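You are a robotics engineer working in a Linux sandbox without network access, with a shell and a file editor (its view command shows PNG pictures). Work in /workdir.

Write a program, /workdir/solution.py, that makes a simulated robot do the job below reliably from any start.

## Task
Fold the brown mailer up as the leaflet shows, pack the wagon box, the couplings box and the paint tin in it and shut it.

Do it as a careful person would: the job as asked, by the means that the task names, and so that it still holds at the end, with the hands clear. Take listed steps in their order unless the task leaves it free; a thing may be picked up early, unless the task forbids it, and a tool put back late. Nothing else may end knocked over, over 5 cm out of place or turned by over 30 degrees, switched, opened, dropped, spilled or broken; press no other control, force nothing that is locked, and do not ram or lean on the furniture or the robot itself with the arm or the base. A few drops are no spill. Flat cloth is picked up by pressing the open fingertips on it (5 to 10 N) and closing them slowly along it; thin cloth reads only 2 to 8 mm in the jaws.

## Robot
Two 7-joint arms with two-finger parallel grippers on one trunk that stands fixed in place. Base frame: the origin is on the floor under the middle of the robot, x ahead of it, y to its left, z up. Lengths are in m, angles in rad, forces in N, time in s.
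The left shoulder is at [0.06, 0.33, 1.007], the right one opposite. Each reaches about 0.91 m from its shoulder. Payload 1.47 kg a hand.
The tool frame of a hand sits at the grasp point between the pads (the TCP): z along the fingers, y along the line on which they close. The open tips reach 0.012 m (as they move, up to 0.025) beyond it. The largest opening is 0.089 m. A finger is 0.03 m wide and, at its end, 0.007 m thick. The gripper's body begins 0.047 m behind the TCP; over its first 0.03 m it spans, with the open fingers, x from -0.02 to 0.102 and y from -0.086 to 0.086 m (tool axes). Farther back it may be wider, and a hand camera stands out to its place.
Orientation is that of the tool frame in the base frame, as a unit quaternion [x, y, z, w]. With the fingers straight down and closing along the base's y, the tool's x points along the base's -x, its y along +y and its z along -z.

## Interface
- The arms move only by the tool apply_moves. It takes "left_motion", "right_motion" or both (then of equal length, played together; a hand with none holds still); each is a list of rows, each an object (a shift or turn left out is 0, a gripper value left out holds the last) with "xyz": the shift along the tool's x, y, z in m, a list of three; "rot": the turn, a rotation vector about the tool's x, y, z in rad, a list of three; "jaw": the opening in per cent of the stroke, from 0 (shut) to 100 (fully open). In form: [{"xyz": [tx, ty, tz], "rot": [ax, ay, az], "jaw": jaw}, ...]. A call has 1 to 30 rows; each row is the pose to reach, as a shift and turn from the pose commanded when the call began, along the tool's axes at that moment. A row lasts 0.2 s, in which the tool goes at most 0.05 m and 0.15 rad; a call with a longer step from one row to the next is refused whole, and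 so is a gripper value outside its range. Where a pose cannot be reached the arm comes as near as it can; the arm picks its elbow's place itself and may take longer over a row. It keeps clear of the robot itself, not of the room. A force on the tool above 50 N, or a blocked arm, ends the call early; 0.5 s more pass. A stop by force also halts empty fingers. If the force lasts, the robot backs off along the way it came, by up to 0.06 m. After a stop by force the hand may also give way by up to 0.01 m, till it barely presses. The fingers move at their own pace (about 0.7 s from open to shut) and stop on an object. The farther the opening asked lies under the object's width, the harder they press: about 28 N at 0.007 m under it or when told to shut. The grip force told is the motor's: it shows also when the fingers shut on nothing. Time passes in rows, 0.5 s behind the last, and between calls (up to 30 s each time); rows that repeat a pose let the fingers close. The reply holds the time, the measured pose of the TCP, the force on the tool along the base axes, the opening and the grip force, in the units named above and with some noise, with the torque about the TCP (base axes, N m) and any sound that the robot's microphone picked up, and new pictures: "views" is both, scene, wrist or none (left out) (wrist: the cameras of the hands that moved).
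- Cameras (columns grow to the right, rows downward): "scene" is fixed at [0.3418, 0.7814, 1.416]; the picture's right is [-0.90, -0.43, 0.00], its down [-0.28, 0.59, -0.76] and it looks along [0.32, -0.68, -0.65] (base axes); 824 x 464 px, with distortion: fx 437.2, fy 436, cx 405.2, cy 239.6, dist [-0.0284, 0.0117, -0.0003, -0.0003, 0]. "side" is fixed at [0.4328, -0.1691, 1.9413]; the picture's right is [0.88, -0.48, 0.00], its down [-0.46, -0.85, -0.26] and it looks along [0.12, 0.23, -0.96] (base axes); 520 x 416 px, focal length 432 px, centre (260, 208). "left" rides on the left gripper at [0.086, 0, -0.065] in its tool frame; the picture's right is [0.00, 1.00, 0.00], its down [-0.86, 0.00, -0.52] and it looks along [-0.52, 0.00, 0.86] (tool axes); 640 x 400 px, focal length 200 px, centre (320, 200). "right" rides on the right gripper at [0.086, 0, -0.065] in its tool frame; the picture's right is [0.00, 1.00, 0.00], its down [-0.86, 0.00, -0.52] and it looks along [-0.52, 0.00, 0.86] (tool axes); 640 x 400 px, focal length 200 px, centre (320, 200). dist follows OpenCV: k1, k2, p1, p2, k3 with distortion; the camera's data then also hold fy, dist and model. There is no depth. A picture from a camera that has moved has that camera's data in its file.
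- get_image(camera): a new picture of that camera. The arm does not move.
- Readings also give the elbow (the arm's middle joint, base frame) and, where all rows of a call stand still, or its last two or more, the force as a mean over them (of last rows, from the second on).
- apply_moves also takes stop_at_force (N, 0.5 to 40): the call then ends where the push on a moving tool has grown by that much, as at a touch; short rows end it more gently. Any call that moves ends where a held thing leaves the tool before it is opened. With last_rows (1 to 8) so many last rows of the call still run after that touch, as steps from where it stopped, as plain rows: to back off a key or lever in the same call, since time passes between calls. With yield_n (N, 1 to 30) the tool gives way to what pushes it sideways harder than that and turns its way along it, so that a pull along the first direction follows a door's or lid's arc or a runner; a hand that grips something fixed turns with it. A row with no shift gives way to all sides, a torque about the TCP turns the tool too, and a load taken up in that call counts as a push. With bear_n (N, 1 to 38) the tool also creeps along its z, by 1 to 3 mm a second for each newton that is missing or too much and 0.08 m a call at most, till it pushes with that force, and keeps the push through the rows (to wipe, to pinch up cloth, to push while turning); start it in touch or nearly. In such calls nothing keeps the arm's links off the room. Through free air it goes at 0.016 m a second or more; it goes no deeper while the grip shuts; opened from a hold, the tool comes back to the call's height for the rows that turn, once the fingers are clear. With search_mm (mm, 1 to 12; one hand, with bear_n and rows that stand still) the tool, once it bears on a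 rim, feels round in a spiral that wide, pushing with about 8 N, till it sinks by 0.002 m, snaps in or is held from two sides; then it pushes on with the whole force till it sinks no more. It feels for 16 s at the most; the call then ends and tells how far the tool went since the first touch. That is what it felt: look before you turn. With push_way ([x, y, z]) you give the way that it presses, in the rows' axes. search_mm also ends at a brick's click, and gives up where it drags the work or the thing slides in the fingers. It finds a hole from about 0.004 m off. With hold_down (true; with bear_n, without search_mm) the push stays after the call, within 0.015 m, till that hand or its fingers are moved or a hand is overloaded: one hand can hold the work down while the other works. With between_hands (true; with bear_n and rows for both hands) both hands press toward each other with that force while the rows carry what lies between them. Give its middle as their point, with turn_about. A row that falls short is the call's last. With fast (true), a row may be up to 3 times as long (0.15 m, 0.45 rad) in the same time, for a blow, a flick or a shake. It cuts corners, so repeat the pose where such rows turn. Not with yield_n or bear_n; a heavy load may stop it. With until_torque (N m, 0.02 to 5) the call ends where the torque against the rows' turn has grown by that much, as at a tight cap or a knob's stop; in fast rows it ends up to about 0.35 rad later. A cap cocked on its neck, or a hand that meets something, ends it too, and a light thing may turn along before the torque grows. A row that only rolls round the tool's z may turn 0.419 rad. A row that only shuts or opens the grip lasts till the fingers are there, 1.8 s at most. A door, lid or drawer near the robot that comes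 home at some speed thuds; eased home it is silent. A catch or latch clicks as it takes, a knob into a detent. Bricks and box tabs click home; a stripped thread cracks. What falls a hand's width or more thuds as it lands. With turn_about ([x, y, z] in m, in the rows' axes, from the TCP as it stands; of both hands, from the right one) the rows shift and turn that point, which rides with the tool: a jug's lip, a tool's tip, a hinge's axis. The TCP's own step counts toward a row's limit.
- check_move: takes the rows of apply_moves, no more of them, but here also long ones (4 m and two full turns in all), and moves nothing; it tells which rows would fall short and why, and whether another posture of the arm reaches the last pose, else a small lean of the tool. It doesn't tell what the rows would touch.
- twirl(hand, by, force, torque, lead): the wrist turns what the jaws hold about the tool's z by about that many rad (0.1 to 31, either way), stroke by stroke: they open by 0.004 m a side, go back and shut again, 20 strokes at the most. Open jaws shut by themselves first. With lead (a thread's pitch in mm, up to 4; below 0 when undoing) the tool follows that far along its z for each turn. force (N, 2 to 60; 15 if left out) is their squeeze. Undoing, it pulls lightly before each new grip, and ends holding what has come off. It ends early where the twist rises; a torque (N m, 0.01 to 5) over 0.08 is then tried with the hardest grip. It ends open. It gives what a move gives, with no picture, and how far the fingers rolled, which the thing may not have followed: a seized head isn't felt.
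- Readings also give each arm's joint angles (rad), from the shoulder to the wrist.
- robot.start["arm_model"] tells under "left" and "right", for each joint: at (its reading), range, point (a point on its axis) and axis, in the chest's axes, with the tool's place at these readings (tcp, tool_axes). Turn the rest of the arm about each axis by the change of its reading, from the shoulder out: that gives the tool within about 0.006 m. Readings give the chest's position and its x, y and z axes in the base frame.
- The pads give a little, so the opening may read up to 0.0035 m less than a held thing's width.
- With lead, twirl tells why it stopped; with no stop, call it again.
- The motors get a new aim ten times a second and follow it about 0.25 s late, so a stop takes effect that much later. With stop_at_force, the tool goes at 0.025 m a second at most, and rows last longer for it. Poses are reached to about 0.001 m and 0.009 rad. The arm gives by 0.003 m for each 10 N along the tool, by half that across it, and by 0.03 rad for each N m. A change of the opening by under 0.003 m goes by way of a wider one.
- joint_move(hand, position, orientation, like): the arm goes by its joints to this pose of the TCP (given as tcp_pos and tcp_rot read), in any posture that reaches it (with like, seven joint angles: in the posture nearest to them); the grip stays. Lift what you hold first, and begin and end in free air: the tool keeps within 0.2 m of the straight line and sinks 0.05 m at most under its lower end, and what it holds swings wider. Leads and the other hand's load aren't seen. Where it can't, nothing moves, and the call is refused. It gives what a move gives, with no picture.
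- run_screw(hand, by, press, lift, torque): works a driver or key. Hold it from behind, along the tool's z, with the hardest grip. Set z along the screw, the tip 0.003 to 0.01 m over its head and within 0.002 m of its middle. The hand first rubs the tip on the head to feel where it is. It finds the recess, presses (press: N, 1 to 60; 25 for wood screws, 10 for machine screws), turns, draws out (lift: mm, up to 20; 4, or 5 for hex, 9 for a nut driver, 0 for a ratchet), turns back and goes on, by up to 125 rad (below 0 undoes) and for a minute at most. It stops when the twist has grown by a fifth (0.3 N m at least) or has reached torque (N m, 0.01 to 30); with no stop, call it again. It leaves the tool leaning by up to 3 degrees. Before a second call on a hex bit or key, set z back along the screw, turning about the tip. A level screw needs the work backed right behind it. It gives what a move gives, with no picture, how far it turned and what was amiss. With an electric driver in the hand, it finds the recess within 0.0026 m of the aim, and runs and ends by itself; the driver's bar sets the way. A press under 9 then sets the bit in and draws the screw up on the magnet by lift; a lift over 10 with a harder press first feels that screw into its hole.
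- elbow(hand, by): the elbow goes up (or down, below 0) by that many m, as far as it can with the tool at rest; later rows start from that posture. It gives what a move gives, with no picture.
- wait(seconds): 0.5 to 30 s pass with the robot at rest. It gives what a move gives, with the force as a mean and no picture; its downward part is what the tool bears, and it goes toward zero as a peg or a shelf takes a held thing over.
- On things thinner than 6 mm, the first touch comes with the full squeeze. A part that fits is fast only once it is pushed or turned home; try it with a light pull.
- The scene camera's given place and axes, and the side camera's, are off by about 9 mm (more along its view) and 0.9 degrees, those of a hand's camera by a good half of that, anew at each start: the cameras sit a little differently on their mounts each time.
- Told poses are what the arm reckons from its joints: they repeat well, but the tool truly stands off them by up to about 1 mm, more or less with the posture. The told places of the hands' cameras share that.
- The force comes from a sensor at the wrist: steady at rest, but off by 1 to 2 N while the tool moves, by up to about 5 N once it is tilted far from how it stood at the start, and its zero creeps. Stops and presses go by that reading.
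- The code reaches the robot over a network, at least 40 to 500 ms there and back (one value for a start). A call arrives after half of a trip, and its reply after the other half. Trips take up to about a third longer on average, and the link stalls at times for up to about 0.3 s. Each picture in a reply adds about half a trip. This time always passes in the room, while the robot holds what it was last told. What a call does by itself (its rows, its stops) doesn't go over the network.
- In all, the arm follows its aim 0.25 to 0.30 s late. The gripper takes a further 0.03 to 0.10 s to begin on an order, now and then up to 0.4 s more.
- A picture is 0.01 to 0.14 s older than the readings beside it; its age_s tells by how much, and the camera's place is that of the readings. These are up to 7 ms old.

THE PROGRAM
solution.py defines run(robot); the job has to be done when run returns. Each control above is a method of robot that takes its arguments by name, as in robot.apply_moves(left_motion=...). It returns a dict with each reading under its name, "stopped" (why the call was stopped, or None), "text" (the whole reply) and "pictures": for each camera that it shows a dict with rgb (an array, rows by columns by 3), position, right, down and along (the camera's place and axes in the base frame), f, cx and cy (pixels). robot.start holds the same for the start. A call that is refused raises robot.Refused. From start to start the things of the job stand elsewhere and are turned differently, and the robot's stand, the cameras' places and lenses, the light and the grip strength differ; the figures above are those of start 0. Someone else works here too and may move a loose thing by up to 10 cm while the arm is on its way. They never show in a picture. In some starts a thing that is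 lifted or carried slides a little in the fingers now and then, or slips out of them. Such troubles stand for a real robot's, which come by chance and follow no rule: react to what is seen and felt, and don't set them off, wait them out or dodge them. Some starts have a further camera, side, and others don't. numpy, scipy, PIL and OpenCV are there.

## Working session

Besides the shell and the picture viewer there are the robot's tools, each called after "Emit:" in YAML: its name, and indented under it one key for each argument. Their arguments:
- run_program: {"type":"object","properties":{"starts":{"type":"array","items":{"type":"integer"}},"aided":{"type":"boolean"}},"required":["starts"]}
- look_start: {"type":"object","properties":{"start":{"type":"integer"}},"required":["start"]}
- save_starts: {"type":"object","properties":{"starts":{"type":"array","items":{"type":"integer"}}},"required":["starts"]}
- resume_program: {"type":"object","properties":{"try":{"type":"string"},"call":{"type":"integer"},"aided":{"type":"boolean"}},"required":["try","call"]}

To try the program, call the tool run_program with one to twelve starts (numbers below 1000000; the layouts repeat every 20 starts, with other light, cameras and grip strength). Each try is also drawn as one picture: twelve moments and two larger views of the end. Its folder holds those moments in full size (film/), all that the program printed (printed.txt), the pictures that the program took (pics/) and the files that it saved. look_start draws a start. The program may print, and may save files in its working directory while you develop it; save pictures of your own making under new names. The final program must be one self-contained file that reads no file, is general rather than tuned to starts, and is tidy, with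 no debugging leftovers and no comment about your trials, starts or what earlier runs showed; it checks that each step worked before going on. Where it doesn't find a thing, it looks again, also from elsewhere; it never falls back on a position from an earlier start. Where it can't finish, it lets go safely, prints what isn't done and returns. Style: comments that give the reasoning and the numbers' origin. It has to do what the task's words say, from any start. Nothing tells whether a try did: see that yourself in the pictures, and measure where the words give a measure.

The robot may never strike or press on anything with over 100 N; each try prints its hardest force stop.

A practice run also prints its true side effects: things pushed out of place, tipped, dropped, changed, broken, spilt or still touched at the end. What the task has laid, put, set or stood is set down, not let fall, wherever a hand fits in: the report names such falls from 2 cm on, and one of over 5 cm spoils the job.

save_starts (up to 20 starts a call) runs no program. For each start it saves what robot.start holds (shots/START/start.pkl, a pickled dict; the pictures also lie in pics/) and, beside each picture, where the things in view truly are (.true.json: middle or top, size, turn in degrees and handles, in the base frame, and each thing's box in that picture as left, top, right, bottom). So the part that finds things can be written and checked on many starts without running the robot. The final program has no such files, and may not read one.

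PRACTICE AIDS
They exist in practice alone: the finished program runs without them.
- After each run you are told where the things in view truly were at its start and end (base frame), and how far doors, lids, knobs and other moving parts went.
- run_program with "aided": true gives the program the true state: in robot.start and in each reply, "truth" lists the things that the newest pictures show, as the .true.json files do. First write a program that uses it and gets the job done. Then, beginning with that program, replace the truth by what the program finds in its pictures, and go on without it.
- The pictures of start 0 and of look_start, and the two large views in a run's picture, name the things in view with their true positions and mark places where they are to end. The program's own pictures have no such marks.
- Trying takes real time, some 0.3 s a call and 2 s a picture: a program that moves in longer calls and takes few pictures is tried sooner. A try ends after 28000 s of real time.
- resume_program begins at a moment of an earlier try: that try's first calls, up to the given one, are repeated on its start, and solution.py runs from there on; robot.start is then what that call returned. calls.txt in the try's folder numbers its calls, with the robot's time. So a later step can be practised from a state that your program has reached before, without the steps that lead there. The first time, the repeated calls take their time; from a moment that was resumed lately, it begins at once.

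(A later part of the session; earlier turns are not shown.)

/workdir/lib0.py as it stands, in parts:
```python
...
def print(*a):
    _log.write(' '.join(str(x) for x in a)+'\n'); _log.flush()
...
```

```bash
cd /workdir; cat src/f_fold.py
```

```text
def parked(hand, R, w=0.0):
    return tip_at((SIDE[hand] * 260, -20, 220), R, w)


def ready(rig, **cameras):
    """Bring hands to their waiting places beside the mailer, each with its camera on the given side."""
    for hand, camera in cameras.items():
        rig.ready(hand, parked(hand, tool(camera)))


def leave(rig, hand, by):
    """Draw back along the fingers and go to the waiting place; the jaws stay as they are."""
    pose = rig.aim(hand)
    if hand in rig.pressing:
        rig.pressing.discard(hand)
        pose = shifted(rig.sensed(hand)._replace(w=pose.w), 8 * W)
    rig.go(**{hand: [pose, backed(pose, by), parked(hand, pose.R, pose.w)]})


def backed(pose, by):
    return shifted(pose, -by * pose.R[:, 2])


def on_arc(hinge, out, angle, radius, behind=0.0):
    """A point of a flap that lay along `out` and is folded up by `angle`, or `behind` its mid plane."""
    return (np.asarray(hinge, float) + CARD / 2 * W + radius * (out * cos(angle) + W * sin(angle))
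            + behind * (out * sin(angle) - W * cos(angle)))


def front_wall(rig):
    hinge = np.array([52, -56.5, 0])

    def pad(point, lean, w=42):
        return tip_at(point, tool(-U, lean, -V), w, -V)

    holder = tip_at((34, 18, CARD), tool(U, 30, -U))
    holder = shifted(holder, 15 * sin(30) * W)
    ready(rig, left=U, right=-U)
    rig.go([backed(holder, 150), backed(holder, 25)], [pad(hinge - 69 * V + 120 * W + 150 * U, 7), pad(hinge - 69 * V + 8 * W, 7)])
    rig.press("left", holder, -25 * W - 6 * V); say(rig, 'held')

    def pushing(angle, lean, along, across):
        edge = on_arc(hinge, -V, angle, 61, CARD / 2)
        force = along * (V * cos(angle) - W * sin(angle)) + across * (V * sin(angle) + W * cos(angle))
        return pad(edge + rig.give("right", edge, force), lean)

    rig.go(right=[pad(hinge - 68 * V, 7), pad(hinge - 64 * V - 0.5 * W, 7), pushing(0, 7, 4, -4), pushing(0, 7, 14, -6)], step=3)
    say(rig, 'pushed')
    for part in (((3, 7, 14, 1), (7, 9, 14, 2.5), (12, 13, 14, 3.7)), ((18, 17, 14, 3.7), (25, 22, 14, 3.7))):
        rig.go(right=[pushing(*a) for a in part], step=7); say(rig, part[-1][0])
    rig.go(right=[pad(on_arc(hinge, -V, 20, 72), 30), pad(hinge - 72 * V + 3.5 * W, 40)]); say(rig, 'off')
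    rig.go(right=[pad(hinge - 56 * V + 3.5 * W, 40)] + [pad(on_arc(hinge, -V, a, r, 1.5), 40) for a, r in ((15, 53), (30, 50), (45, 48))], step=8); say(rig, 'in')
    way = [pad(on_arc(hinge, -V, a, 48, 1.5), 38, w) for a, w in ((60, 42), (75, 42), (90, 35), (105, 28), (120, 20), (137, 14))]
    rig.go(right=way + way[-1:] * 2, step=12); say(rig, 'over')
    rig.go(right=[pad(on_arc(hinge, -V, a, 52, 1.5), 35, 14) for a in (120, 105, 90, 70)] + [pad((52, -110, 110), 30, 14)], step=20)
    leave(rig, "right", 30)
    leave(rig, "left", 150); say(rig, 'front')


def back_wall(rig, x, y, yaw):
    hinge = np.array([38, 56.5, 0])

    def pad(point, lean, w=OPEN):
        return tip_at(point, tool(U, lean, V), w, V)

    holder = tip_at((128, -12, CARD), tool(V, 48, U))
    ready(rig, left=U, right=V)
    rig.go([pad(hinge + 234 * V + 60 * W, 3.5), pad(hinge + 234 * V + 8 * W, 3.5)], [backed(holder, 80), backed(holder, 25)])
    rig.press("right", holder, -22 * W + 2 * V); say(rig, 'held')
    rig.go(left=[pad(hinge + v * V + z * W, 3.5) for v, z in ((233, 0), (228, -0.5), (224, -2), (220, -3))], step=3)
    say(rig, 'pushed')
    rig.go(left=[pad(on_arc(hinge, V, a, r, 1.5), lean) for a, r, lean in ((1, 220, 4), (3, 220, 6), (8, 220, 9), (14, 219, 12), (21, 216, 15), (28, 212, 15))], step=15); say(rig, 28)
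    rig.go(left=[pad(on_arc(hinge, V, a, r, 1.5), 15) for a, r in ((21, 217), (12, 222), (8, 234), (1, 234))]); say(rig, 'off')
    for part in (((1, 218, 15), (8, 215, 17), (15, 213, 20), (25, 210, 22)), ((40, 206, 25), (55, 205, 25), (72, 205, 25), (90, 205, 25))):
        rig.go(left=[pad(on_arc(hinge, V, a, r, 0.5), lean) for a, r, lean in part], step=15 if part[0][0] < 5 else 30); say(rig, part[-1][0])
    way = [pad(on_arc(hinge, V, a, 200, 1.5), lean) for a, lean in ((105, 20), (120, 15), (134, 10), (148, 5))]
    rig.go(left=way + way[-1:] * 10, step=30); say(rig, 'over')
    grip = tip_at(on_arc(hinge, V, 83, 197), tool(U), CARD)
    rig.go(left=[pad(on_arc(hinge, V, a, 200, 1.5), 5) for a in (125, 105, 88)] + [grip._replace(w=OPEN), grip._replace(w=45)] + [grip._replace(w=0)] * 3); say(rig, 'grip')
    leave(rig, "right", 100); say(rig, 'back')
    shift = rig.axes.T @ (np.array([x, y, rig.origin[2]]) - rig.origin)
    turn = wrap(yaw - heading(rig.axes[:, 0]))
    way = [Pose(rot(W, turn * t) @ grip.p + shift * t, rot(W, turn * t) @ grip.R, 0) for t in (0.25, 0.5, 0.75, 1)]
    rig.go(left=way, step=25)
    rig.origin, rig.axes = rig.origin + rig.axes @ shift, rot(W, yaw)
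    rig.go(left=[grip._replace(w=60)] * 3); say(rig, 'moved')
    rig.go(left=[backed(grip._replace(w=60), 45), tip_at((-200, 50, 260), grip.R, 60)])


def hold_base(rig, hand, u=45, lean=20):
    """Hold the base down from the hand's own side."""
    out = SIDE[hand] * U
    holder = tip_at(u * out + (CARD + 15 * sin(lean)) * W, tool(out, lean, out))
    rig.go(**{hand: [backed(holder, 150), backed(holder, 25)]})
    rig.press(hand, holder, -20 * W)


def ear(rig, hand, end):
    """`end` is -1 for the front ear and 1 for the back one."""
    side = SIDE[hand]
    toward = unit([side, -0.27 if end < 0 else 0, 0])
    R = tool(side * np.cross(W, toward), 50, toward)
    straight = tool(V, 50, side * U)

    def tip(u, v, z=25, R=R):
        return tip_at((side * u, end * v, z), R)

    rig.go(**{hand: [tip(190, 95, 85, straight), tip(124, 94, 28, straight)]})
    rig.go(**{hand: [tip(122, 80, R=straight), tip(125, 58, R=straight), tip(115, 40), tip(95, 20), tip(75, 17)] + [tip(60, 29)] * 8}, step=14)
    say(rig, 'ear')
    rig.go(**{hand: [tip(75, 19), tip(100, 19, 30), tip(125, 25, 45), tip(190, 40, 95)]}, step=25); say(rig, 'off')


def ear_grip(angle, w):
    """The right hand on the right back ear, the back wall standing at `angle`."""
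    turn = rot(U, angle - 90)
    return tip_at([90, 56.5, CARD / 2] + turn @ [0, -29, 33], turn @ tool(-V, 25, -V), w)


def lid_back(rig, angle):
    ready(rig, left=-U, right=-V)
    start = ear_grip(angle, 44)
    rig.go(right=[shifted(backed(start, 70), 60 * U - 20 * V), backed(start, 50), start]); say(rig, 'at ear')
    rig.go(right=[start._replace(w=0)] * 2); say(rig, 'grip'); log(rig.sensed('right').w)
    rig.pressing.add("right")
    pull = [ear_grip(a, 0) for a in np.linspace(angle, 90, 5)]
    rig.go(right=pull + [shifted(pull[-1], rig.give("right", pull[-1].p, -8 * W))], step=6); say(rig, 'pulled')

    def tuck(lid, direction, w):
        crease = on_arc([-20, 56.5, 61], V, lid, 109.6)
        return tip_at(crease + 22 * (V * cos(direction) + W * sin(direction)), tool(-U, 90 - direction, V), w)

    start = tuck(97, 97, 60)
    rig.go(left=[shifted(backed(start, 50), -120 * U), backed(start, 50), start]); say(rig, 'before')
    rig.go(left=[tuck(97, 97, 0)] * 2)
    rig.go(left=[tuck(*p, 0) for p in ((80, 88), (65, 80), (50, 80), (35, 80), (35, 80))], step=20); say(rig, 'lid back')
    rig.go(left=[tuck(*p, 0) for p in ((50, 80), (63, 80))] + [tuck(63, 80, 60)] * 2, step=20); say(rig, 'off')
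    leave(rig, "left", 50)
    rig.go(right=pull[:0:-1], step=6)
    rig.pressing.discard("right")
    rig.go(right=[pull[1]._replace(w=44)] * 2)
    leave(rig, "right", 70); say(rig, 'released')


def on_ears(rig, hand, w, z):
    out = SIDE[hand] * U
    return tip_at(96 * out + 3 * V + z * W, tool(out), w)


def side_axes(hand, lean, tilt=0):
    return rot(np.cross(W, SIDE[hand] * U), lean) @ tool(V if hand == "left" else -V, tilt, -V)


def side_pad(hand, u, z, lean, w=OPEN, tilt=0):
    out = SIDE[hand] * U
    return tip_at(u * out + z * W - tilt / 5 * V, side_axes(hand, lean, tilt), w, out)


def curl_side(rig, hand):
    def way(*points):
        return {hand: [side_pad(hand, *p) for p in points]}

    rig.go(**way((231, 40, 3.5), (231, 8, 3.5)))
    rig.go(**way((230, 0, 3.5), (224, -0.5, 3.5), (219, -2, 3.5), (213, -3, 3.5)), step=3); say(rig, 'pushed')
    rig.go(**way((213, 0, 4), (213, 6, 8), (212, 14, 15), (210, 22, 22), (207, 30, 30), (203, 38, 35), (198, 46, 38), (191, 55, 40)), step=10)
    rig.go(**way((178, 72, 40), (162, 87, 40), (140, 100, 40), (118, 107, 40)), step=15); say(rig, 'curl')
    rig.go(**way((160, 95, 40), (200, 70, 40), (240, 55, 40))); say(rig, 'off')


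def side_wall(rig, hand, first):
    out = SIDE[hand] * U
    hinge = 93.2 * out

    def pad(u, z, lean, w, tilt):
        return side_pad(hand, u, z, lean, w, tilt if hand == "left" else tilt / 3)

    def upper(angle, radius, lean, w):
        return tip_at(on_arc(hinge, out, angle, radius), side_axes(hand, lean), w, -out)

    holder = OTHER[hand]
    if first:
        rig.unpress(holder, [tip_at(-50 * out + 85 * W, tool(-out, 15, -out)), on_ears(rig, holder, OPEN, 90), on_ears(rig, holder, OPEN, 72)])
        rig.settle(holder)
        rig.pressing.add(holder)
        rig.go(**{holder: on_ears(rig, holder, OPEN, 60)}, step=4); say(rig, 'on ears')
    rig.go(**{hand: [upper(*p) for p in ((25, 170, 42, 0), (2, 143, 42, 0))]})
    rig.go(**{hand: [upper(*p) for p in ((3, 124, 42, 0), (15, 122, 42, 0), (30, 118, 45, 0), (45, 112, 48, 0), (60, 104, 50, 0), (75, 98, 50, 20))]}, step=18); say(rig, 'raise')
    if first:
        for w, z in ((80, 56.5), (70, 53), (60, 50)):
            rig.go(**{holder: on_ears(rig, holder, w, z)}); say(rig, 'upright')
    rig.go(**{hand: [upper(*p) for p in ((90, 95, 50, 40), (102, 94, 50, 55))] + [pad(96, 42, 50, 60, 10)]}, step=14); say(rig, 'up')
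    rig.go(**{hand: [pad(*p) for p in ((95.5, 37, 35, 58, 18), (95.5, 34, 22, 54, 18), (95.5, 28, 10, 48, 18))]}, step=5); say(rig, 'mid')
    rig.go(**{hand: [pad(*p) for p in ((95.5, 22, 3, 42, 17), (95.5, 16, 0, 36, 15), (95.5, 13, 0, 28, 15), (95.5, 12, 0, 20, 15), (95.5, 12, 0, 14, 15))]}, step=5); say(rig, 'low')
    shut = pad(95, 13, 0, 10, 15)._replace(w=0)
    rig.go(**{hand: [shut] * 4}); say(rig, 'pinch'); log(rig.sensed(hand).w)
    rig.go(**{hand: [shut._replace(w=30)] * 3}); say(rig, 'open')
    top = tip_at(88 * out - 5 * V + 68 * W, side_axes(hand, 0, 15))
    rig.go(**{hand: [backed(shut._replace(w=30), 70)] * 2 + [backed(top, 14)] * 2})
    rig.go(**{hand: [top, shifted(top, rig.give(hand, top.p, -22 * W))]}, step=3); say(rig, 'seat')
    rig.go(**{hand: backed(top, 30)})
    leave(rig, hand, 30); say(rig, 'away')
```

```bash
cd /workdir; cat src/g_pack.py src/h_shut.py src/y_dev.py exp.py
```

```text
def pack(rig, thing, centre, along):
    """Carry one of the goods, which stands at `centre` with its length `along`, into the tray."""
    grip_y = along if thing.by_length else np.cross(W, along)
    width = thing.size[0 if thing.by_length else 1]
    camera = np.cross(W, grip_y)
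    out = centre - rig.shoulder("right")
    camera = camera * np.sign(camera @ out)
    tips = thing.size[2] - 13  # above the thing's foot
    pick = tip_at(centre * [1, 1, 0] + (BOARD + tips) * W, tool(camera), width)
    rig.ready("right", shifted(pick, 120 * W))
    rig.go(right=[shifted(pick._replace(w=width + 28), z * W) for z in (120, 80, 40, 20, 0)]); say(rig, 'at')
    rig.go(right=[pick._replace(w=width - 8)] * 2); say(rig, 'grip'); log(rig.sensed('right').w, rig.force('right'))
    place = tip_at((*thing.place, CARD + tips), tool(-V if thing.by_length else -U), width)._replace(w=width - 8)
    over = shifted(place, 100 * W)
    lifted = shifted(rig.aim("right"), 100 * W)
    first, last = (wrap(heading(pose.R[:, 0]) - heading(out)) for pose in (lifted, over))
    half = Pose(over.p * [0, 0, 1] + [220, -10, 0], rot(W, (last - first) / 2) @ lifted.R, over.w)
    rig.go(right=[lifted] * 4, carrying=True); log('weight', rig.force('right'))
    rig.go(right=[half, over, shifted(place, 10 * W)], carrying=True); say(rig, 'over')
    rig.move(right=shifted(place, -4 * W), stop_at_force=3, step=3, carrying=True); say(rig, 'down'); log(rig.sensed('right').p - place.p)
    let_go = rig.aim("right")._replace(w=width + 7)
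    rig.go(right=[let_go] * 2 + [shifted(let_go, 100 * W), Pose(half.p, let_go.R, let_go.w)]); say(rig, 'packed')


BOARD = 6.0
Thing = namedtuple("Thing", "name size by_length place")
GOODS = (Thing("wagon box", (92, 42, 30), False, (0, -14)),
         Thing("couplings box", (52, 36, 20), True, (-20, 29)),
         Thing("paint tin", (34, 34, 30), True, (40, 29)))


def lid_axes(lid):
    """Along the lid from its hinge, and out of its outer face; `lid` is 0 lying back and 180 shut."""
    return V * cos(lid) + W * sin(lid), V * sin(lid) - W * cos(lid)


def on_lid(lid, u, s, inside=0.0, back=5.0):
    """The back wall leans out as far as its ears let it, which sets the hinge 5 mm back."""
    along, outer = lid_axes(lid)
    return np.array([u, 56.5 + back, 62.3]) + s * along - inside * outer


def tuck_grip(hand, lid, tuck, w):
    u, lean = (30, 30) if hand == "right" else (-10, 0)
    return tip_at(on_lid(lid, u, 109.6) + 22 * lid_axes(tuck)[0], rot(U, tuck - 90) @ tool(-U, lean, U), w)


def crease_wing(rig, hand, lid, tuck):
    """The other hand takes the lid by the tuck, and keeps it."""
    holder, side = OTHER[hand], SIDE[hand]

    def tip(u, inside):
        return tip_at(on_lid(lid, side * u, 60, inside), tool(-V, 50, side * U))

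    start = tuck_grip(holder, lid, tuck, 60)
    rig.go(**{holder: [shifted(backed(start, 50), -120 * side * U), backed(start, 50), start]})
    rig.go(**{holder: [start._replace(w=0)] * 2}); say(rig, 'tuck')
    rig.go(**{hand: [shifted(tip(200, 0), 50 * W), tip(165, -36), tip(120, -34)]})
    rig.go(**{hand: [tip(*p) for p in ((120, -15), (120, 10), (110, 32), (92, 46), (71, 46), (71, 46))]}, step=12); say(rig, 'wing')
    rig.go(**{hand: [tip(100, 50), tip(150, 50)]}, step=25); say(rig, 'off')
    leave(rig, hand, 30)


def on_wall(w):
    return tip_at((89.8, -20, 47), tool(-V, 40, -V), w)


def over_tuck(lid, tuck, radius, off=0.0):
    """The shut left fingers, upright, on the tuck's outer face."""
    along, outer = lid_axes(lid + tuck)
    return tip_at(on_lid(lid, 0, 109.6) + radius * along + (CARD / 2 + 4.5 * abs(outer[1]) + off) * outer, tool(-U))


def crease_flaps(rig, lid, tuck):
    ready(rig, left=-U, right=-U)
    rig.go(left=parked("left", tool(-V)))
    crease_wing(rig, "left", lid, tuck)
    rig.go(right=[rig.aim("right")._replace(w=60)] * 2)
    leave(rig, "right", 50); say(rig, 'released')
    ready(rig, left=-U, right=-V)
    crease_wing(rig, "right", lid, tuck)
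    rig.go(right=[shifted(backed(on_wall(38), 70), 60 * U), backed(on_wall(38), 50), on_wall(38)]); say(rig, 'at wall')
    rig.go(right=[on_wall(0)] * 2); say(rig, 'wall'); log(rig.sensed('right').w)
    rig.pressing.add("right")
    rig.go(right=shifted(on_wall(0), rig.give("right", on_wall(0).p, -6 * W)), step=3)
    behind = over_tuck(lid, tuck - lid, 36, 26)
    rig.go(left=[rig.aim("left")._replace(w=44)] * 2 + [backed(rig.aim("left")._replace(w=44), 55)] + [shifted(behind, 45 * W)] * 2 + [behind]); say(rig, 'behind')
    rig.go(left=[over_tuck(*p) for p in ((70, 20, 34), (90, 25, 34), (110, 28, 36))], step=20); say(rig, 'pushed')
    rig.go(left=[over_tuck(111, *p) for p in ((45, 41), (65, 42), (85, 42), (102, 41), (102, 41))], step=10); say(rig, 'tuck bent')
    rig.go(left=[over_tuck(111, 75, 50), shifted(over_tuck(111, 60, 62), 40 * W)], step=20); say(rig, 'eased')
    leave(rig, "left", 30)
    rig.go(right=on_wall(0), step=3)
    rig.pressing.discard("right")
    rig.go(right=[on_wall(36)] * 2)
    leave(rig, "right", 50); say(rig, 'creased')


def on_wing(hand, lid, s, reach, wing, depth):
    """One finger's corner on the lid, `s` from the hinge and `reach` from the middle; the
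    other's beside the wing, `wing` from the middle and `depth` inside the lid."""
    side = SIDE[hand]
    along, outer = lid_axes(lid)
    z = -unit([side * np.interp(lid, (145, 166), (0.85, 0.4)), np.interp(lid, (75, 100, 140), (0.52, 0.28, 0)), 1])
    span = side * (wing - reach) * U - (depth + CARD / 2) * outer
    span -= along * (span @ z) / (along @ z)
    y = -side * unit(span)
    x = np.cross(y, z)
    x, y = x * -np.sign(x @ along), y * -np.sign(x @ along)
    corner = on_lid(lid, side * reach, s, -CARD / 2)
    return tip_at(corner + 15 * x, np.stack([x, y, z], 1), min(np.linalg.norm(span), OPEN), -span)


def on_tuck(lid, tuck, radius, s):
    """The left hand with one finger on the lid and the other on the tuck."""
    back = on_lid(lid, -15, s, -CARD / 2, 0)
    along, outer = lid_axes(lid + tuck)
    span = back - (on_lid(lid, -15, 109.6, back=0) + radius * along + CARD / 2 * outer)
    return tip_at(back, tool(-U, np.degrees(np.arctan2(span[2], span[1])), -V), np.linalg.norm(span), V)


def wings_in(rig, lid):
    def both(*ways):
        return [[on_wing(hand, *p) for p in ways] for hand in HANDS]

    ready(rig, left=V, right=V)
    wide = [on_wing(hand, lid - 8, 102, 62, 122, 42) for hand in HANDS]
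    rig.go(*[[shifted(pose, SIDE[hand] * 70 * U + 60 * W), backed(pose, 30), pose] for hand, pose in zip(HANDS, wide)]); say(rig, 'wide')
    rig.go(*both((lid - 3, 102, 60, 114, 38), (lid - 3, 101, 54, 98, 36), (lid - 2, 99, 50, 85, 32), (lid, 96, 48, 76, 28)), step=8); say(rig, 'wings')
    for part in (((96, 92), (108, 87)), ((118, 84), (130, 82), (142, 82))):
        rig.go(*both(*[(*p, 48, 76, 27) for p in part]), step=4); say(rig, part[-1][0])
    rig.go(*both((146, 82, 49, 92, 28), (152, 84, 50, 112, 28), (160, 88, 52, 120, 28), (167, 90, 52, 120, 26), (167, 90, 52, 120, 26)), step=6); say(rig, 'pressed')
    rig.go(*both(*[(angle, 88, 52, 120, 28) for angle in (150, 130, 115)]), step=10); say(rig, 'eased')
    rig.go(*[[backed(rig.aim(hand), 50), parked(hand, rig.aim(hand).R, 78)] for hand in HANDS]); say(rig, 'left')


def backstop():
    toward = unit([1, 0.17, 0])
    return tip_at((-20, 70.5, 44), tool(np.cross(W, toward), 55, toward))


def tuck_in(rig):
    ready(rig, left=-U, right=V)
    start, stop = on_tuck(122, 40, 48, 75), backstop()
    rig.go([shifted(start, -100 * U + 50 * W), backed(start, 40), start], [shifted(stop, 160 * U + 30 * V + 60 * W), shifted(stop, 20 * V + 10 * W), shifted(stop, 10 * V)]); say(rig, 'before')
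    rig.go(on_tuck(140, 40, 48, 75), stop, step=8); say(rig, 'on lid')
    for part in (((55, 47, 73), (78, 44, 68)), ((98, 40, 64), (120, 37, 62), (120, 37, 62))):
        rig.go(left=[on_tuck(140, *p) for p in part], step=6); say(rig, part[-1][0])
    rig.go(left=on_tuck(149, 120, 36, 62), step=4); say(rig, 'edge')
    rig.go(left=on_tuck(158, 116, 35, 62), step=4); say(rig, 'in')
    rig.go(left=[tip_at(on_lid(lid, -15, 62, -CARD / 2, 0), tool(-U, lean, -V), 72, V) for lid, lean in ((158, 12), (162, 8), (170, 4), (177, 2))], step=6); say(rig, 'down')
    top = tip_at(on_lid(180, -10, 92, -CARD / 2, 0), tool(-U))
    rig.go(left=[shifted(rig.aim("left"), 30 * W)] * 2); say(rig, 'lifted')
    rig.go(right=[shifted(stop, 20 * V + 30 * W), shifted(stop, 130 * U + 20 * V + 70 * W)])
    rig.go(left=[backed(top, 35)] * 3 + [backed(top, 15)])
    rig.go(left=[top, shifted(top, rig.give("left", top.p, -8 * W))], step=4); say(rig, 'pressed')
    leave(rig, "left", 60)
    leave(rig, "right", 30); say(rig, 'shut')

np.set_printoptions(precision=1, suppress=True, linewidth=200)
_log = open('log.txt', 'w')
def log(*a):
    _log.write(' '.join(str(x) for x in a) + '\n'); _log.flush()
TRUTH = {}
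def note(o):
    for t in o.get('truth', []) or []: TRUTH[t['name'].replace('brown mailer ', '')] = t
def truth_frame(g):
    note(g.reading)
    t = TRUTH['brown mailer']; g.origin = np.array([t['centre'][0] * 1000, t['centre'][1] * 1000, 740.]); g.axes = rot(W, t['yaw'])
def truth_angles(g):
    note(g.reading)
    return {''.join(w[0] for w in n.split()): t['now'] for n, t in TRUTH.items() if 'now' in t}
def say(g, tag, hands=HANDS):
    o = g.reading; note(o)
    tr = sorted(o.get('truth', []) or [], key=lambda t: t['name'])
    a = ' '.join(f"{''.join(w[0] for w in t['name'].split()[2:])}={t['now']:.0f}" for t in tr if 'now' in t and abs(t['now']) > 2.5)
    m = ' '.join(f"M{np.round(g.axes.T @ (np.array(t['centre']) * 1000 - g.origin))} {wrap(t['yaw'] - heading(g.axes[:, 0])):.0f} {t['tilt']}" for t in tr if t['name'] == 'brown mailer')
    snd = [l for l in o.get('text', '').split('\n') if 'click' in l or 'thud' in l]
    log(f"{tag} t={o['time']:.0f}", *[f"{h[0].upper()} e{np.round(g.sensed(h).p - g.aim(h).p).astype(int)} F{np.round(g.force(h)).astype(int)} w{g.sensed(h).w:.0f}" for h in hands if np.linalg.norm(g.force(h)) > 1.5 or np.linalg.norm(g.sensed(h).p - g.aim(h).p) > 2.5], '|', a, m, '|', o.get('stopped') or '', *snd)
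def guarded(f):
    def run(robot):
        try: f(robot)
        except Trouble as e:
            import traceback; log('TROUBLE', e, [l.name + ':' + str(l.lineno) for l in traceback.extract_tb(e.__traceback__)][2:])
    return run
def joints(g, tag=''):
    log(tag, *[f"{h[0].upper()} q{np.array(g.reading[h + '_joint angles'])} el{np.round(np.array(g.reading[h + '_elbow']) * 1000)}" for h in HANDS])
def heard(o):
    l = [l for l in o.get('text', '').split('\n') if l and not l.startswith(('left_', 'right_', 'time', 'chest', 'truth', 'left joints', 'right joints', 'stopped', 'stops so'))]
    if l: log('HEARD', l)
def snap(g, cam, name):
    o = g.robot.get_image(camera=cam); c = o['pictures'][cam]
    cv2.imwrite(name + '.png', c['rgb'][:, :, ::-1]); return o
def refresh(g, name='x'):
    g.reading['truth'] = snap(g, 'scene', name)['truth']; note(g.reading)
    for h in HANDS: note(snap(g, h, name + h))
    truth_frame(g)
def dev_pack(g):
    for th in GOODS:
        t = TRUTH[th.name]; yaw = t['yaw'] if th.name != 'paint tin' else TRUTH['couplings box']['yaw']
        pack(g, th, g.axes.T @ (np.array(t['centre']) * 1000 - g.origin), g.axes.T @ rot(W, yaw) @ U)
    refresh(g, 'packed')
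    for th in GOODS: t = TRUTH[th.name]; log(th.name, g.axes.T @ (np.array(t['centre']) * 1000 - g.origin), t['yaw'])
@guarded
def run(g):
    g=rig=Rig(g); refresh(g)
    tuck_in(g); refresh(g,'end'); say(g,'== end')
    g.reading=g.robot.wait(seconds=5); refresh(g,'end2'); log(truth_angles(g))
```

```bash
cd /workdir; cat kin.py ov.py ortho.py chk.py mk lg tile.py; ls shots/7 shots/7/pics; cat shots/7/pics/000_scene.true.json | head -c 5000
```

```text
import numpy as np, pickle
from scipy.spatial.transform import Rotation as Rot
from scipy.spatial import cKDTree
import cv2
np.set_printoptions(precision=1,suppress=True,linewidth=200)
S0=pickle.load(open('/workdir/shots/4/start.pkl','rb'))
U,V,W=np.eye(3)
def unit(v): v=np.asarray(v,float); return v/np.linalg.norm(v)
def rot(axis,deg): return Rot.from_rotvec(unit(axis)*np.radians(deg)).as_matrix()
def axes(z,x):
    z=unit(z); x=np.asarray(x,float); x=unit(x-z*(x@z)); return np.stack([x,np.cross(z,x),z],1)
def tip_len(w): return 59.1+np.sqrt(55**2-(w/2-9)**2)+61-150
def rod(a,t):
    K=np.array([[0,-a[2],a[1]],[a[2],0,-a[0]],[-a[1],a[0],0]]); return np.eye(3)+np.sin(t)*K+(1-np.cos(t))*K@K
class Arm:
    def __init__(s,h):
        m=S0['arm_model'][h]; s.h=h; s.q0=np.array(m['at']); s.lim=np.array(m['range'])
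        s.P=np.array(m['point'])*1000+[0,0,1007]; s.A=np.array([unit(a) for a in m['axis']])
        s.p=np.array(m['tcp'])*1000+[0,0,1007]; s.R=Rot.from_matrix(np.array(m['tool_axes']).T).as_matrix()
    def fk(s,q):
        R=np.eye(3); t=np.zeros(3); P=[];A=[]
        for i in range(7):
            p=R@s.P[i]+t; a=R@s.A[i]; P.append(p); A.append(a)
            Q=rod(a,q[i]-s.q0[i]); R=Q@R; t=Q@(t-p)+p
        return R@s.p+t,R@s.R,np.array(P),np.array(A)
    def ik(s,p,R,q,n=40,pull=0.0):
        q=np.array(q,float)
        for it in range(n):
            x,Q,P,A=s.fk(q)
            e=np.r_[(p-x)/300,Rot.from_matrix(R@Q.T).as_rotvec()]
            J=np.vstack([np.cross(A,x-P).T/300,A.T])
            Ji=J.T@np.linalg.inv(J@J.T+1e-3*np.eye(6))
            g=np.zeros(7); g[2]=-q[2]*pull
            d=Ji@e+(np.eye(7)-Ji@J)@g
            q=q+d*min(1,0.3/(abs(d).max()+1e-9)); q[:6]=np.clip(q[:6],s.lim[:6,0],s.lim[:6,1])
            if abs(e).max()<1e-4 and (it>8 or not pull): break
        x,Q,P,A=s.fk(q)
        return q,np.linalg.norm(p-x)+300*np.linalg.norm(Rot.from_matrix(R@Q.T).as_rotvec())
ARM={h:Arm(h) for h in ('left','right')}
def solve(h,p,R):
    a=ARM[h]; sg=1 if h=='right' else -1
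    d=p-R[:,2]*250-a.P[0]
    q=np.array([sg*np.arctan2(d[1],d[0]),0,0,1.6,0,1.3,0.]); q[3]=a.q0[3]
    q,e=a.ik(p,R,q,80,0.3); q[6]=(q[6]+np.pi)%(2*np.pi)-np.pi
    return q,e
# ---- card
def outline():
    def arc(c,r,a0,a1): return [(c[0]+r*np.cos(a),c[1]+r*np.sin(a)) for a in np.radians(np.linspace(a0,a1,5))]
    P={}
    rect=lambda u0,u1,v0,v1:[(u0,v0),(u1,v0),(u1,v1),(u0,v1)]
    P['base']=(None,None,None,rect(-93.2,93.2,-56.5,56.5))
    P['fw']=('base',(0,-56.5),-U,rect(-90,90,-117.5,-56.5))
    P['bw']=('base',(0,56.5),U,rect(-90,90,56.5,117.5))
    P['l']=('bw',(0,117.5),U,rect(-82,82,117.5,227.1))
    P['tf']=('l',(0,227.1),U,[(-78.5,227.1),(78.5,227.1)]+arc((56.5,260),22,0,90)+arc((-56.5,260),22,90,180))
    for n,s in (('r',1),('l',-1)):
        m=lambda pts,t=1:[(s*u,t*v) for u,v in pts]
        ear=[(90,59.5),(139,59.5),(143,63),(143,102),(117,116),(90,116)]
        P[n+'fe']=('fw',(s*90,0),-s*V,m(ear,-1)); P[n+'be']=('bw',(s*90,0),-s*V,m(ear))
        P[n+'ow']=('base',(s*93.2,0),-s*V,m(rect(93.2,154.2,-58,58)))
        P[n+'wt']=(n+'ow',(s*154.2,0),-s*V,m(rect(154.2,161.3,-54,54)))
        P[n+'iw']=(n+'wt',(s*161.3,0),-s*V,m([(161.3,-54),(221,-51.5),(221,51.5),(161.3,54)]))
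        P[n+'lw']=('l',(s*82,0),-s*V,m([(82,121),(100,126),(115,141),(134.5,168),(134.5,204),(82,221)]))
    return P
PANELS=outline()
def card(ang):
    T={}
    for n,(par,piv,ax,pts) in PANELS.items():
        if par is None: T[n]=(np.eye(3),np.zeros(3)); continue
        R,t=T[par]; Q=rot(ax,ang.get(n,0)); c=np.array([*piv,1.5]); T[n]=(R@Q,R@(c-Q@c)+t)
    return T
def panel_pts(n,T): R,t=T[n]; return np.c_[np.array(PANELS[n][3]),np.full(len(PANELS[n][3]),1.5)]@R.T+t
def dist_panel(X,n,T):
    R,t=T[n]; L=(X-t)@R; poly=np.array(PANELS[n][3],float)
    a=poly; b=np.roll(poly,-1,0); e=b-a
    d=L[:,None,:2]-a; k=np.clip((d*e).sum(-1)/(e*e).sum(-1),0,1)
    dd=np.linalg.norm(d-k[...,None]*e,axis=-1).min(1)
    cr=e[:,0]*d[...,1]-e[:,1]*d[...,0]; ins=(cr>=0).all(1)|(cr<=0).all(1)
    dd[ins]=0
    return np.hypot(dd,np.maximum(abs(L[:,2]-1.5)-1.5,0))
# ---- hand: convex parts in the tool frame (mm, TCP origin)
def hand_parts(w):
    t=tip_len(w); parts={}
    for s,n in ((1,'f+'),(-1,'f-')):
        y=w/2
        parts[n]=[(x,s*(y+a),t+b) for x in (-15,15) for a,b in ((0,0),(5.5,0),(10,-30),(14,-42),(0,-42))]
        parts['k'+n[1]]=[(x,s*a,b) for x in (-15,15) for a,b in ((y,t-42),(y+14,t-40),(y+35,t-57),(y+38,t-68),(45,-95),(12,-90))]
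    parts['palm']=[(x*a,y*b,z) for x in (-1,1) for y in (-1,1) for a,b,z in ((20,35,-47),(25,50,-62),(30,52,-90))]
    cyl=lambda r,z:[(r*np.cos(a),r*np.sin(a),z) for a in np.arange(12)*np.pi/6]
    parts['body']=[(x*30,y*52,-90) for x in (-1,1) for y in (-1,1)]+cyl(38,-125)+cyl(38,-150)
    parts['wrist']=cyl(42,-150)+cyl(46,-285)
    parts['box']=[(x,y,z) for x in (-60,-28) for y in (-22,22) for z in (-128,-85)]
    parts['cam']=[(x,y,z) for x in (70,102) for y in (-22,22) for z in (-82,-50)]
    parts['arm']=[(x,y,z) for y in (-8,8) for x,z in ((75,-78),(88,-78),(30,-135),(30,-150))]
    return {k:np.array(v,float) for k,v in parts.items()}
from scipy.spatial import ConvexHull
from functools import lru_cache
@lru_cache(None)
def hand_cloud(w):
    out={}
    for k,v in hand_parts(w).items():
        pts=[]
        for tri in ConvexHull(v).simplices:
            a,b,c=v[tri]; n=int(max(np.linalg.norm(a-b),np.linalg.norm(a-c),np.linalg.norm(b-c))/(3 if k[0]=='f' else 6))+1
            i,j=np.meshgrid(np.arange(n+1),np.arange(n+1)); m=i+j<=n
            pts.append(a+np.outer(i[m],b-a)/n+np.outer(j[m],c-a)/n)
        p=np.vstack(pts); _,ix=np.unique(np.round(p/(2 if k[0]=='f' else 4)),axis=0,return_index=True); out[k]=np.vstack([p[ix],v])
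    return out
def cloud(pose):
    p,R,w=pose; return {k:v@R.T+p for k,v in hand_cloud(int(round(w))).items()}
def report(tag,ang,L=None,Rr=None,places=((380,170,-90),),near=8):
    T=card(ang); out=[]; C={}
    for h,pose in (('left',L),('right',Rr)):
        if pose is None: continue
        c=C[h]=cloud(pose); s=h[0].upper()+':'
        for k,X in c.items():
            if X[:,2].min()<near and k[0]!='f': s+=f' {k}/table {X[:,2].min():.0f}'
            for n in PANELS:
                d=dist_panel(X,n,T).min()
                if d<near and not(n=='base' and k[0]=='f'): s+=f' {k}/{n} {d:.0f}'
        for x,y,yaw in places:
            A=rot(W,yaw); q,e=solve(h,A@pose[0]+[x,y,740],A@pose[1])
            s+=f' [j7 {q[6]:.1f} j6 {q[5]:.1f} j5 {q[4]:.1f} j4 {q[3]:.1f}'+(f' MISS {e:.0f}' if e>1 else '')+']'
        out.append(s)
    if len(C)==2:
        best=min((cKDTree(a).query(b)[0].min(),ka,kb) for ka,a in C['left'].items() for kb,b in C['right'].items() if np.linalg.norm(a.mean(0)-b.mean(0))<220) if np.linalg.norm(L[0]-Rr[0])<200 else (99,'','')
        out.append(f'hands {best[0]:.0f} {best[1]}/{best[2]}')
    print(tag,*out,sep='\n    ')
def draw(frames,name='pics/t.png',S=1.25):
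    rows=[]
    for tag,ang,L,Rr in frames:
        T=card(ang); tiles=[]
        for (a,b,d,o) in ((U,V,W,(270,300)),(U,W,-V,(270,340)),(V,W,U,(240,340))):
            im=np.full((int(480/S),int(540/S),3),255,np.uint8); items=[]
            pr=lambda X:np.int32(np.c_[o[0]+X@a,o[1]-X@b]/S*16)
            for n in PANELS: X=panel_pts(n,T); items.append((X.mean(0)@d,pr(X),(60,120,190)))
            for pose,col in ((L,(0,160,0)),(Rr,(220,0,0))):
                if pose is None: continue
                for k,v in hand_parts(pose[2]).items():
                    X=v@pose[1].T+pose[0]; items.append((X.mean(0)@d,cv2.convexHull(pr(X))[:,0],col))
            for _,p,col in items: cv2.polylines(im,[p],True,col,1,cv2.LINE_AA,4)
            cv2.putText(im,str(tag),(3,14),0,0.5,(0,0,0)); tiles.append(im)
        rows.append(np.hstack(tiles))
    cv2.imwrite(name,np.vstack(rows))
def tipat(p,R,w=0,side=0):
    return np.asarray(p,float)-R@[0,side*w/2,tip_len(w)],R,w
if __name__=='__main__':
    for h in ARM:
        a=ARM[h]; print(a.fk(a.q0)[0],solve(h,a.p,a.R),a.q0)
    d=pickle.load(open('/workdir/shots/0/start.pkl','rb'))
    for h in ARM: print(ARM[h].fk(d[h+'_joint angles'])[0],d[h+'_tcp_pos'])
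# overlay of the card model on a picture: ov(picture file, (x,y,yaw), angles, hand poses)
import numpy as np, cv2, kin
from ortho import load, project
def ov(f,place,ang,hands=(),crop=None,S=4,names=None):
    c=load(f); im=cv2.resize(c['rgb'][:,:,::-1],None,fx=S,fy=S,interpolation=cv2.INTER_CUBIC)
    A=kin.rot(kin.W,place[2]); o=np.array([place[0],place[1],740.]); T=kin.card(ang)
    pr=lambda X:np.int32(project(c,(X@A.T+o)/1000)*S)
    for n in names or kin.PANELS: cv2.polylines(im,[pr(kin.panel_pts(n,T))],True,(0,255,0),1,cv2.LINE_AA)
    for p,R,w in hands:
        for k,v in kin.hand_parts(w).items():
            if k[0]=='f': cv2.polylines(im,[cv2.convexHull(pr(v@R.T+p))],True,(255,0,255),1,cv2.LINE_AA)
    if crop: im=im[crop[1]*S:crop[3]*S,crop[0]*S:crop[2]*S]
    return im
import numpy as np, cv2, json, glob
def load(f):
    c=json.load(open(f.replace('.png','.json'))); c['rgb']=cv2.imread(f)[:,:,::-1]
    for k in ('position','right','down','along'): c[k]=np.array(c[k])
    return c
def project(c,P):
    d=P-c['position']; z=d@c['along']; x=d@c['right']/z; y=d@c['down']/z
    if 'dist' in c:
        k1,k2,p1,p2,k3=c['dist']; r=x*x+y*y; g=1+k1*r+k2*r*r+k3*r**3
        x,y=x*g+2*p1*x*y+p2*(r+2*x*x),y*g+p1*(r+2*y*y)+2*p2*x*y
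    return np.stack([c['cx']+c['f']*x,c['cy']+c.get('fy',c['f'])*y],-1)
if __name__=='__main__':
    fs=sorted(glob.glob('runs/003_start12/pics/*_left.png'))[1:7]
    c0=np.array([0.374,0.158,0.743]); yaw=-15.2
    f=np.array([np.cos(np.radians(yaw)),np.sin(np.radians(yaw)),0]); l=np.array([-f[1],f[0],0])
    S=3
    U,V=np.meshgrid(np.arange(-240*S,240*S)/S/1000,np.arange(300*S,-130*S,-1)/S/1000)
    P=c0+V[...,None]*f-U[...,None]*l
    out=np.zeros(U.shape+(3,),np.uint8); best=np.full(U.shape,9.)
    for fn in fs:
        c=load(fn); uv=project(c,P).astype(np.float32)-0.5
        im=cv2.remap(c['rgb'],uv[...,0],uv[...,1],cv2.INTER_CUBIC)
        d=np.linalg.norm(P-c['position'],axis=-1)
        ok=(uv[...,0]>1)&(uv[...,0]<638)&(uv[...,1]>1)&(uv[...,1]<232)&(d<best)&((P-c['position'])@c['along']>0)
        out[ok]=im[ok]; best[ok]=d[ok]
    for k in range(-240,241,20):
        cv2.line(out,((k+240)*S,0),((k+240)*S,12),(0,0,255),1); cv2.putText(out,str(k),((k+240)*S-12,26),0,0.4,(0,0,255))
    for k in range(-120,301,20):
        cv2.line(out,(0,(300-k)*S),(12,(300-k)*S),(0,0,255),1); cv2.putText(out,str(k),(14,(300-k)*S+4),0,0.4,(0,0,255))
    cv2.imwrite('pics/ortho.png',out[:,:,::-1])
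import sys,kin
from kin import report
for f in ('a_geom','b_rig','f_fold','g_pack','h_shut'): exec(open(f'src/{f}.py').read())
P=((440,220,-90),)
T=dict(fw=90,bw=85,lfe=90,rfe=90,lbe=90,rbe=90,row=90,low=90,rwt=85,lwt=85,riw=95,liw=95)
r=lambda tag,a,L=None,R=None: report(tag,dict(T,**a),L,R,P)




for p,wg in (((77,102,62,122,42),55),((85,96,48,76,28),105),((108,87,48,76,27),105),((142,82,48,76,27),105),((152,84,50,112,28),88),((167,90,52,120,26),88)):
  q=[on_wing(h,*p) for h in HANDS]; r((p[0],round(q[0].w),q[0].R[:,0].round(1)),dict(l=max(p[0],85)-85,tf=51,rlw=wg,llw=wg),*q)
#!/bin/bash
cd /workdir; cat src/[a-x]_*.py src/y_dev.py exp.py > solution.py; python3 -m py_compile solution.py && echo built; date +%T
#!/bin/bash
# lg [run] [start]
cd /workdir; n=$(ls runs | tail -1 | cut -d_ -f1); for d in runs/${1:-$n}_*${2}; do echo $d; grep -v -E '^(HEARD ..stops so|left_|right_|time:|r$|l$|$)' $d/log.txt | sed -E 's/; the commanded pose.*//; s/: the force on the tool changed.*//; s/\[ +/[/g; s/  +/ /g; s/ \]/]/g; s/\. / /g; s/\.\]/]/g; s/-0\b([^.])/0\1/g; s/ \| $//'; done; date +%T
import sys,cv2,numpy as np
# tile.py out cols crop(x0,y0,x1,y1|-) scale files...
out,cols,crop,sc=sys.argv[1],int(sys.argv[2]),sys.argv[3],float(sys.argv[4]); ims=[]
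for f in sys.argv[5:]:
    im=cv2.imread(f)
    if crop!='-': x0,y0,x1,y1=map(int,crop.split(',')); im=im[y0:y1,x0:x1]
    im=cv2.resize(im,None,fx=sc,fy=sc,interpolation=cv2.INTER_CUBIC if sc>1 else cv2.INTER_AREA)
    im=(255*(im/255.)**0.7).astype(np.uint8)
    cv2.putText(im,f.split('/')[-1][:-4],(3,14),0,0.5,(0,255,0)); ims.append(im)
h=max(i.shape[0] for i in ims); w=max(i.shape[1] for i in ims)
ims=[np.pad(i,((0,h-i.shape[0]),(0,w-i.shape[1]),(0,0))) for i in ims]
while len(ims)%cols: ims.append(ims[0]*0)
cv2.imwrite(out,np.vstack([np.hstack(ims[i:i+cols]) for i in range(0,len(ims),cols)]))
shots/7:
pics
start.pkl

shots/7/pics:
000_left.json
000_left.png
000_left.true.json
000_right.json
000_right.png
000_right.true.json
000_scene.json
000_scene.png
000_scene.true.json
000_side.json
000_side.png
000_side.true.json
{"time_s": 0.0, "things": [{"name": "brown mailer", "centre": [0.361, 0.179, 0.741], "size": [0.186, 0.113, 0.003], "yaw": -74.0, "tilt": 0, "foot_top_z": [0.74, 0.743], "box": [412, 252, 515, 349]}, {"name": "wagon box", "centre": [0.565, -0.185, 0.761], "size": [0.092, 0.042, 0.03], "yaw": 157.0, "tilt": 0, "foot_top_z": [0.746, 0.776], "box": [486, 141, 522, 175]}, {"name": "brown mailer inside", "top": [0.365, 0.18, 0.743], "size": [0.142, 0.086], "yaw": -74.0}, {"name": "couplings box", "centre": [0.592, -0.109, 0.756], "size": [0.052, 0.036, 0.02], "yaw": 146.0, "tilt": 0, "foot_top_z": [0.746, 0.766], "box": [463, 157, 484, 179]}, {"name": "paint tin", "centre": [0.643, -0.051, 0.761], "size": [0.034, 0.034, 0.03], "yaw": 153.0, "tilt": 0, "foot_top_z": [0.746, 0.776], "box": [432, 157, 448, 176]}, {"name": "brown mailer back wall", "centre": [0.445, 0.203, 0.741], "moves": "turns", "axis": [0.27, -0.96, 0.0], "pivot": [0.415, 0.194, 0.741], "now":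 -0.0, "shut_open": [90.0, 0.0], "box": [382, 242, 459, 319]}, {"name": "brown mailer left back ear", "centre": [0.412, 0.313, 0.741], "handles": [[0.403, 0.33, 0.741]], "moves": "turns", "axis": [0.96, 0.27, 0.0], "pivot": [0.421, 0.289, 0.741], "now": 0.0, "shut_open": [90.0, 0.0], "box": [375, 306, 410, 340]}, {"name": "brown mailer lid", "centre": [0.527, 0.226, 0.741], "moves": "turns", "axis": [0.27, -0.96, 0.0], "pivot": [0.474, 0.211, 0.741], "now": -0.0, "shut_open": [90.0, 0.0], "box": [336, 225, 429, 302]}, {"name": "brown mailer left outer wall", "centre": [0.327, 0.298, 0.741], "moves": "turns", "axis": [0.96, 0.27, 0.0], "pivot": [0.335, 0.268, 0.741], "now": -0.0, "shut_open": [90.0, 0.0], "box": [392, 320, 471, 380]}, {"name": "brown mailer right back ear", "centre": [0.475, 0.092, 0.741], "handles": [[0.476, 0.072, 0.741]], "moves": "turns", "axis": [-0.96, -0.27, 0.0], "pivot": [0.47, 0.116, 0.741], "now": 0.0, "shut_open": [90.0, 0.0], "box": [432, 229, 468, 253]}, {"name": "brown mailer right inner wall", "centre": [0.413, -0.005, 0.741], "handles": [[0.419, -0.027, 0.741]], "moves": "turns", "axis": [-0.96, -0.27, 0.0], "pivot": [0.405, 0.024, 0.741], "now": 0.0, "shut_open": [90.0, 0.0], "box": [476, 216, 535, 251]}, {"name": "brown mailer front wall", "centre": [0.278, 0.155, 0.741], "moves": "turns", "axis": [-0.27, 0.96, 0.0], "pivot": [0.307, 0.163, 0.741], "now": 0.0, "shut_open": [90.0, 0.0], "box": [472, 276, 545, 365]}, {"name": "brown mailer left lid wing", "centre": [0.499, 0.327, 0.741], "handles": [[0.504, 0.35, 0.741]], "moves": "turns", "axis": [0.96, 0.27, 0.0], "pivot": [0.503, 0.304, 0.741], "now": 0.0, "shut_open": [90.0, 0.0], "box": [330, 279, 384, 312]}, {"name": "brown mailer right outer wall", "centre": [0.395, 0.059, 0.741],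 "moves": "turns", "axis": [-0.96, -0.27, 0.0], "pivot": [0.386, 0.089, 0.741], "now": -0.0, "shut_open": [90.0, 0.0], "box": [459, 233, 526, 275]}, {"name": "goods board", "centre": [0.599, -0.118, 0.743], "size": [0.14, 0.25, 0.006], "yaw": 153.0, "tilt": 0, "foot_top_z": [0.74, 0.746], "box": [422, 143, 535, 199]}, {"name": "brown mailer left wall top", "centre": [0.318, 0.331, 0.741], "moves": "turns", "axis": [0.96, 0.27, 0.0], "pivot": [0.319, 0.327, 0.741], "now": 0.0, "shut_open": [90.0, 0.0], "box": [392, 348, 453, 382]}]}
```

```bash
cd /workdir; ls pics | head -50; ls runs | tail -20; du -sh runs; df -h . | tail -1; python -c "import cv2,scipy,numpy,sys;print(cv2.__version__,scipy.__version__,numpy.__version__,sys.version)"; ls shots/*/pics/*side.png
```

```text
all_left_0.png
all_left_1.png
all_scene_0.png
all_scene_1.png
e002.png
e004.png
e007.png
e009.png
e011.png
lay0.png
lay1.png
leaf.png
ortho.png
t.png
037_start7
038_start7
039_start7
040_start2
040_start7
041_start7
042_start7
043_start7
044_start7
045_start7
046_start7
047_start7
048_start7
049_start7
050_start7
051_start7
052_start7
053_start7
054_start7
055_start7
396M	runs
/dev/vda        252G  1.9G   80G   3% /
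4.12.0 1.16.1 2.3.5 3.13.15 (main, Aug  5 2026, 12:25:43) [GCC 15.3.0]
shots/0/pics/000_side.png
shots/1/pics/000_side.png
shots/10/pics/000_side.png
shots/11/pics/000_side.png
shots/12/pics/000_side.png
shots/13/pics/000_side.png
shots/14/pics/000_side.png
shots/15/pics/000_side.png
shots/16/pics/000_side.png
shots/17/pics/000_side.png
shots/18/pics/000_side.png
shots/19/pics/000_side.png
shots/2/pics/000_side.png
shots/3/pics/000_side.png
shots/4/pics/000_side.png
shots/5/pics/000_side.png
shots/6/pics/000_side.png
shots/7/pics/000_side.png
shots/8/pics/000_side.png
shots/9/pics/000_side.png
```

```bash
cd /workdir; python tile.py pics/t.png 3 - 0.78 shots/{0,1,2,3,4,5,6,7,8,9,10,11}/pics/000_scene.png; python tile.py pics/t2.png 4 - 0.8 shots/{0,1,2,3,4,5,6,7,8,9,10,11}/pics/000_side.png
```

```text
(no output)
```

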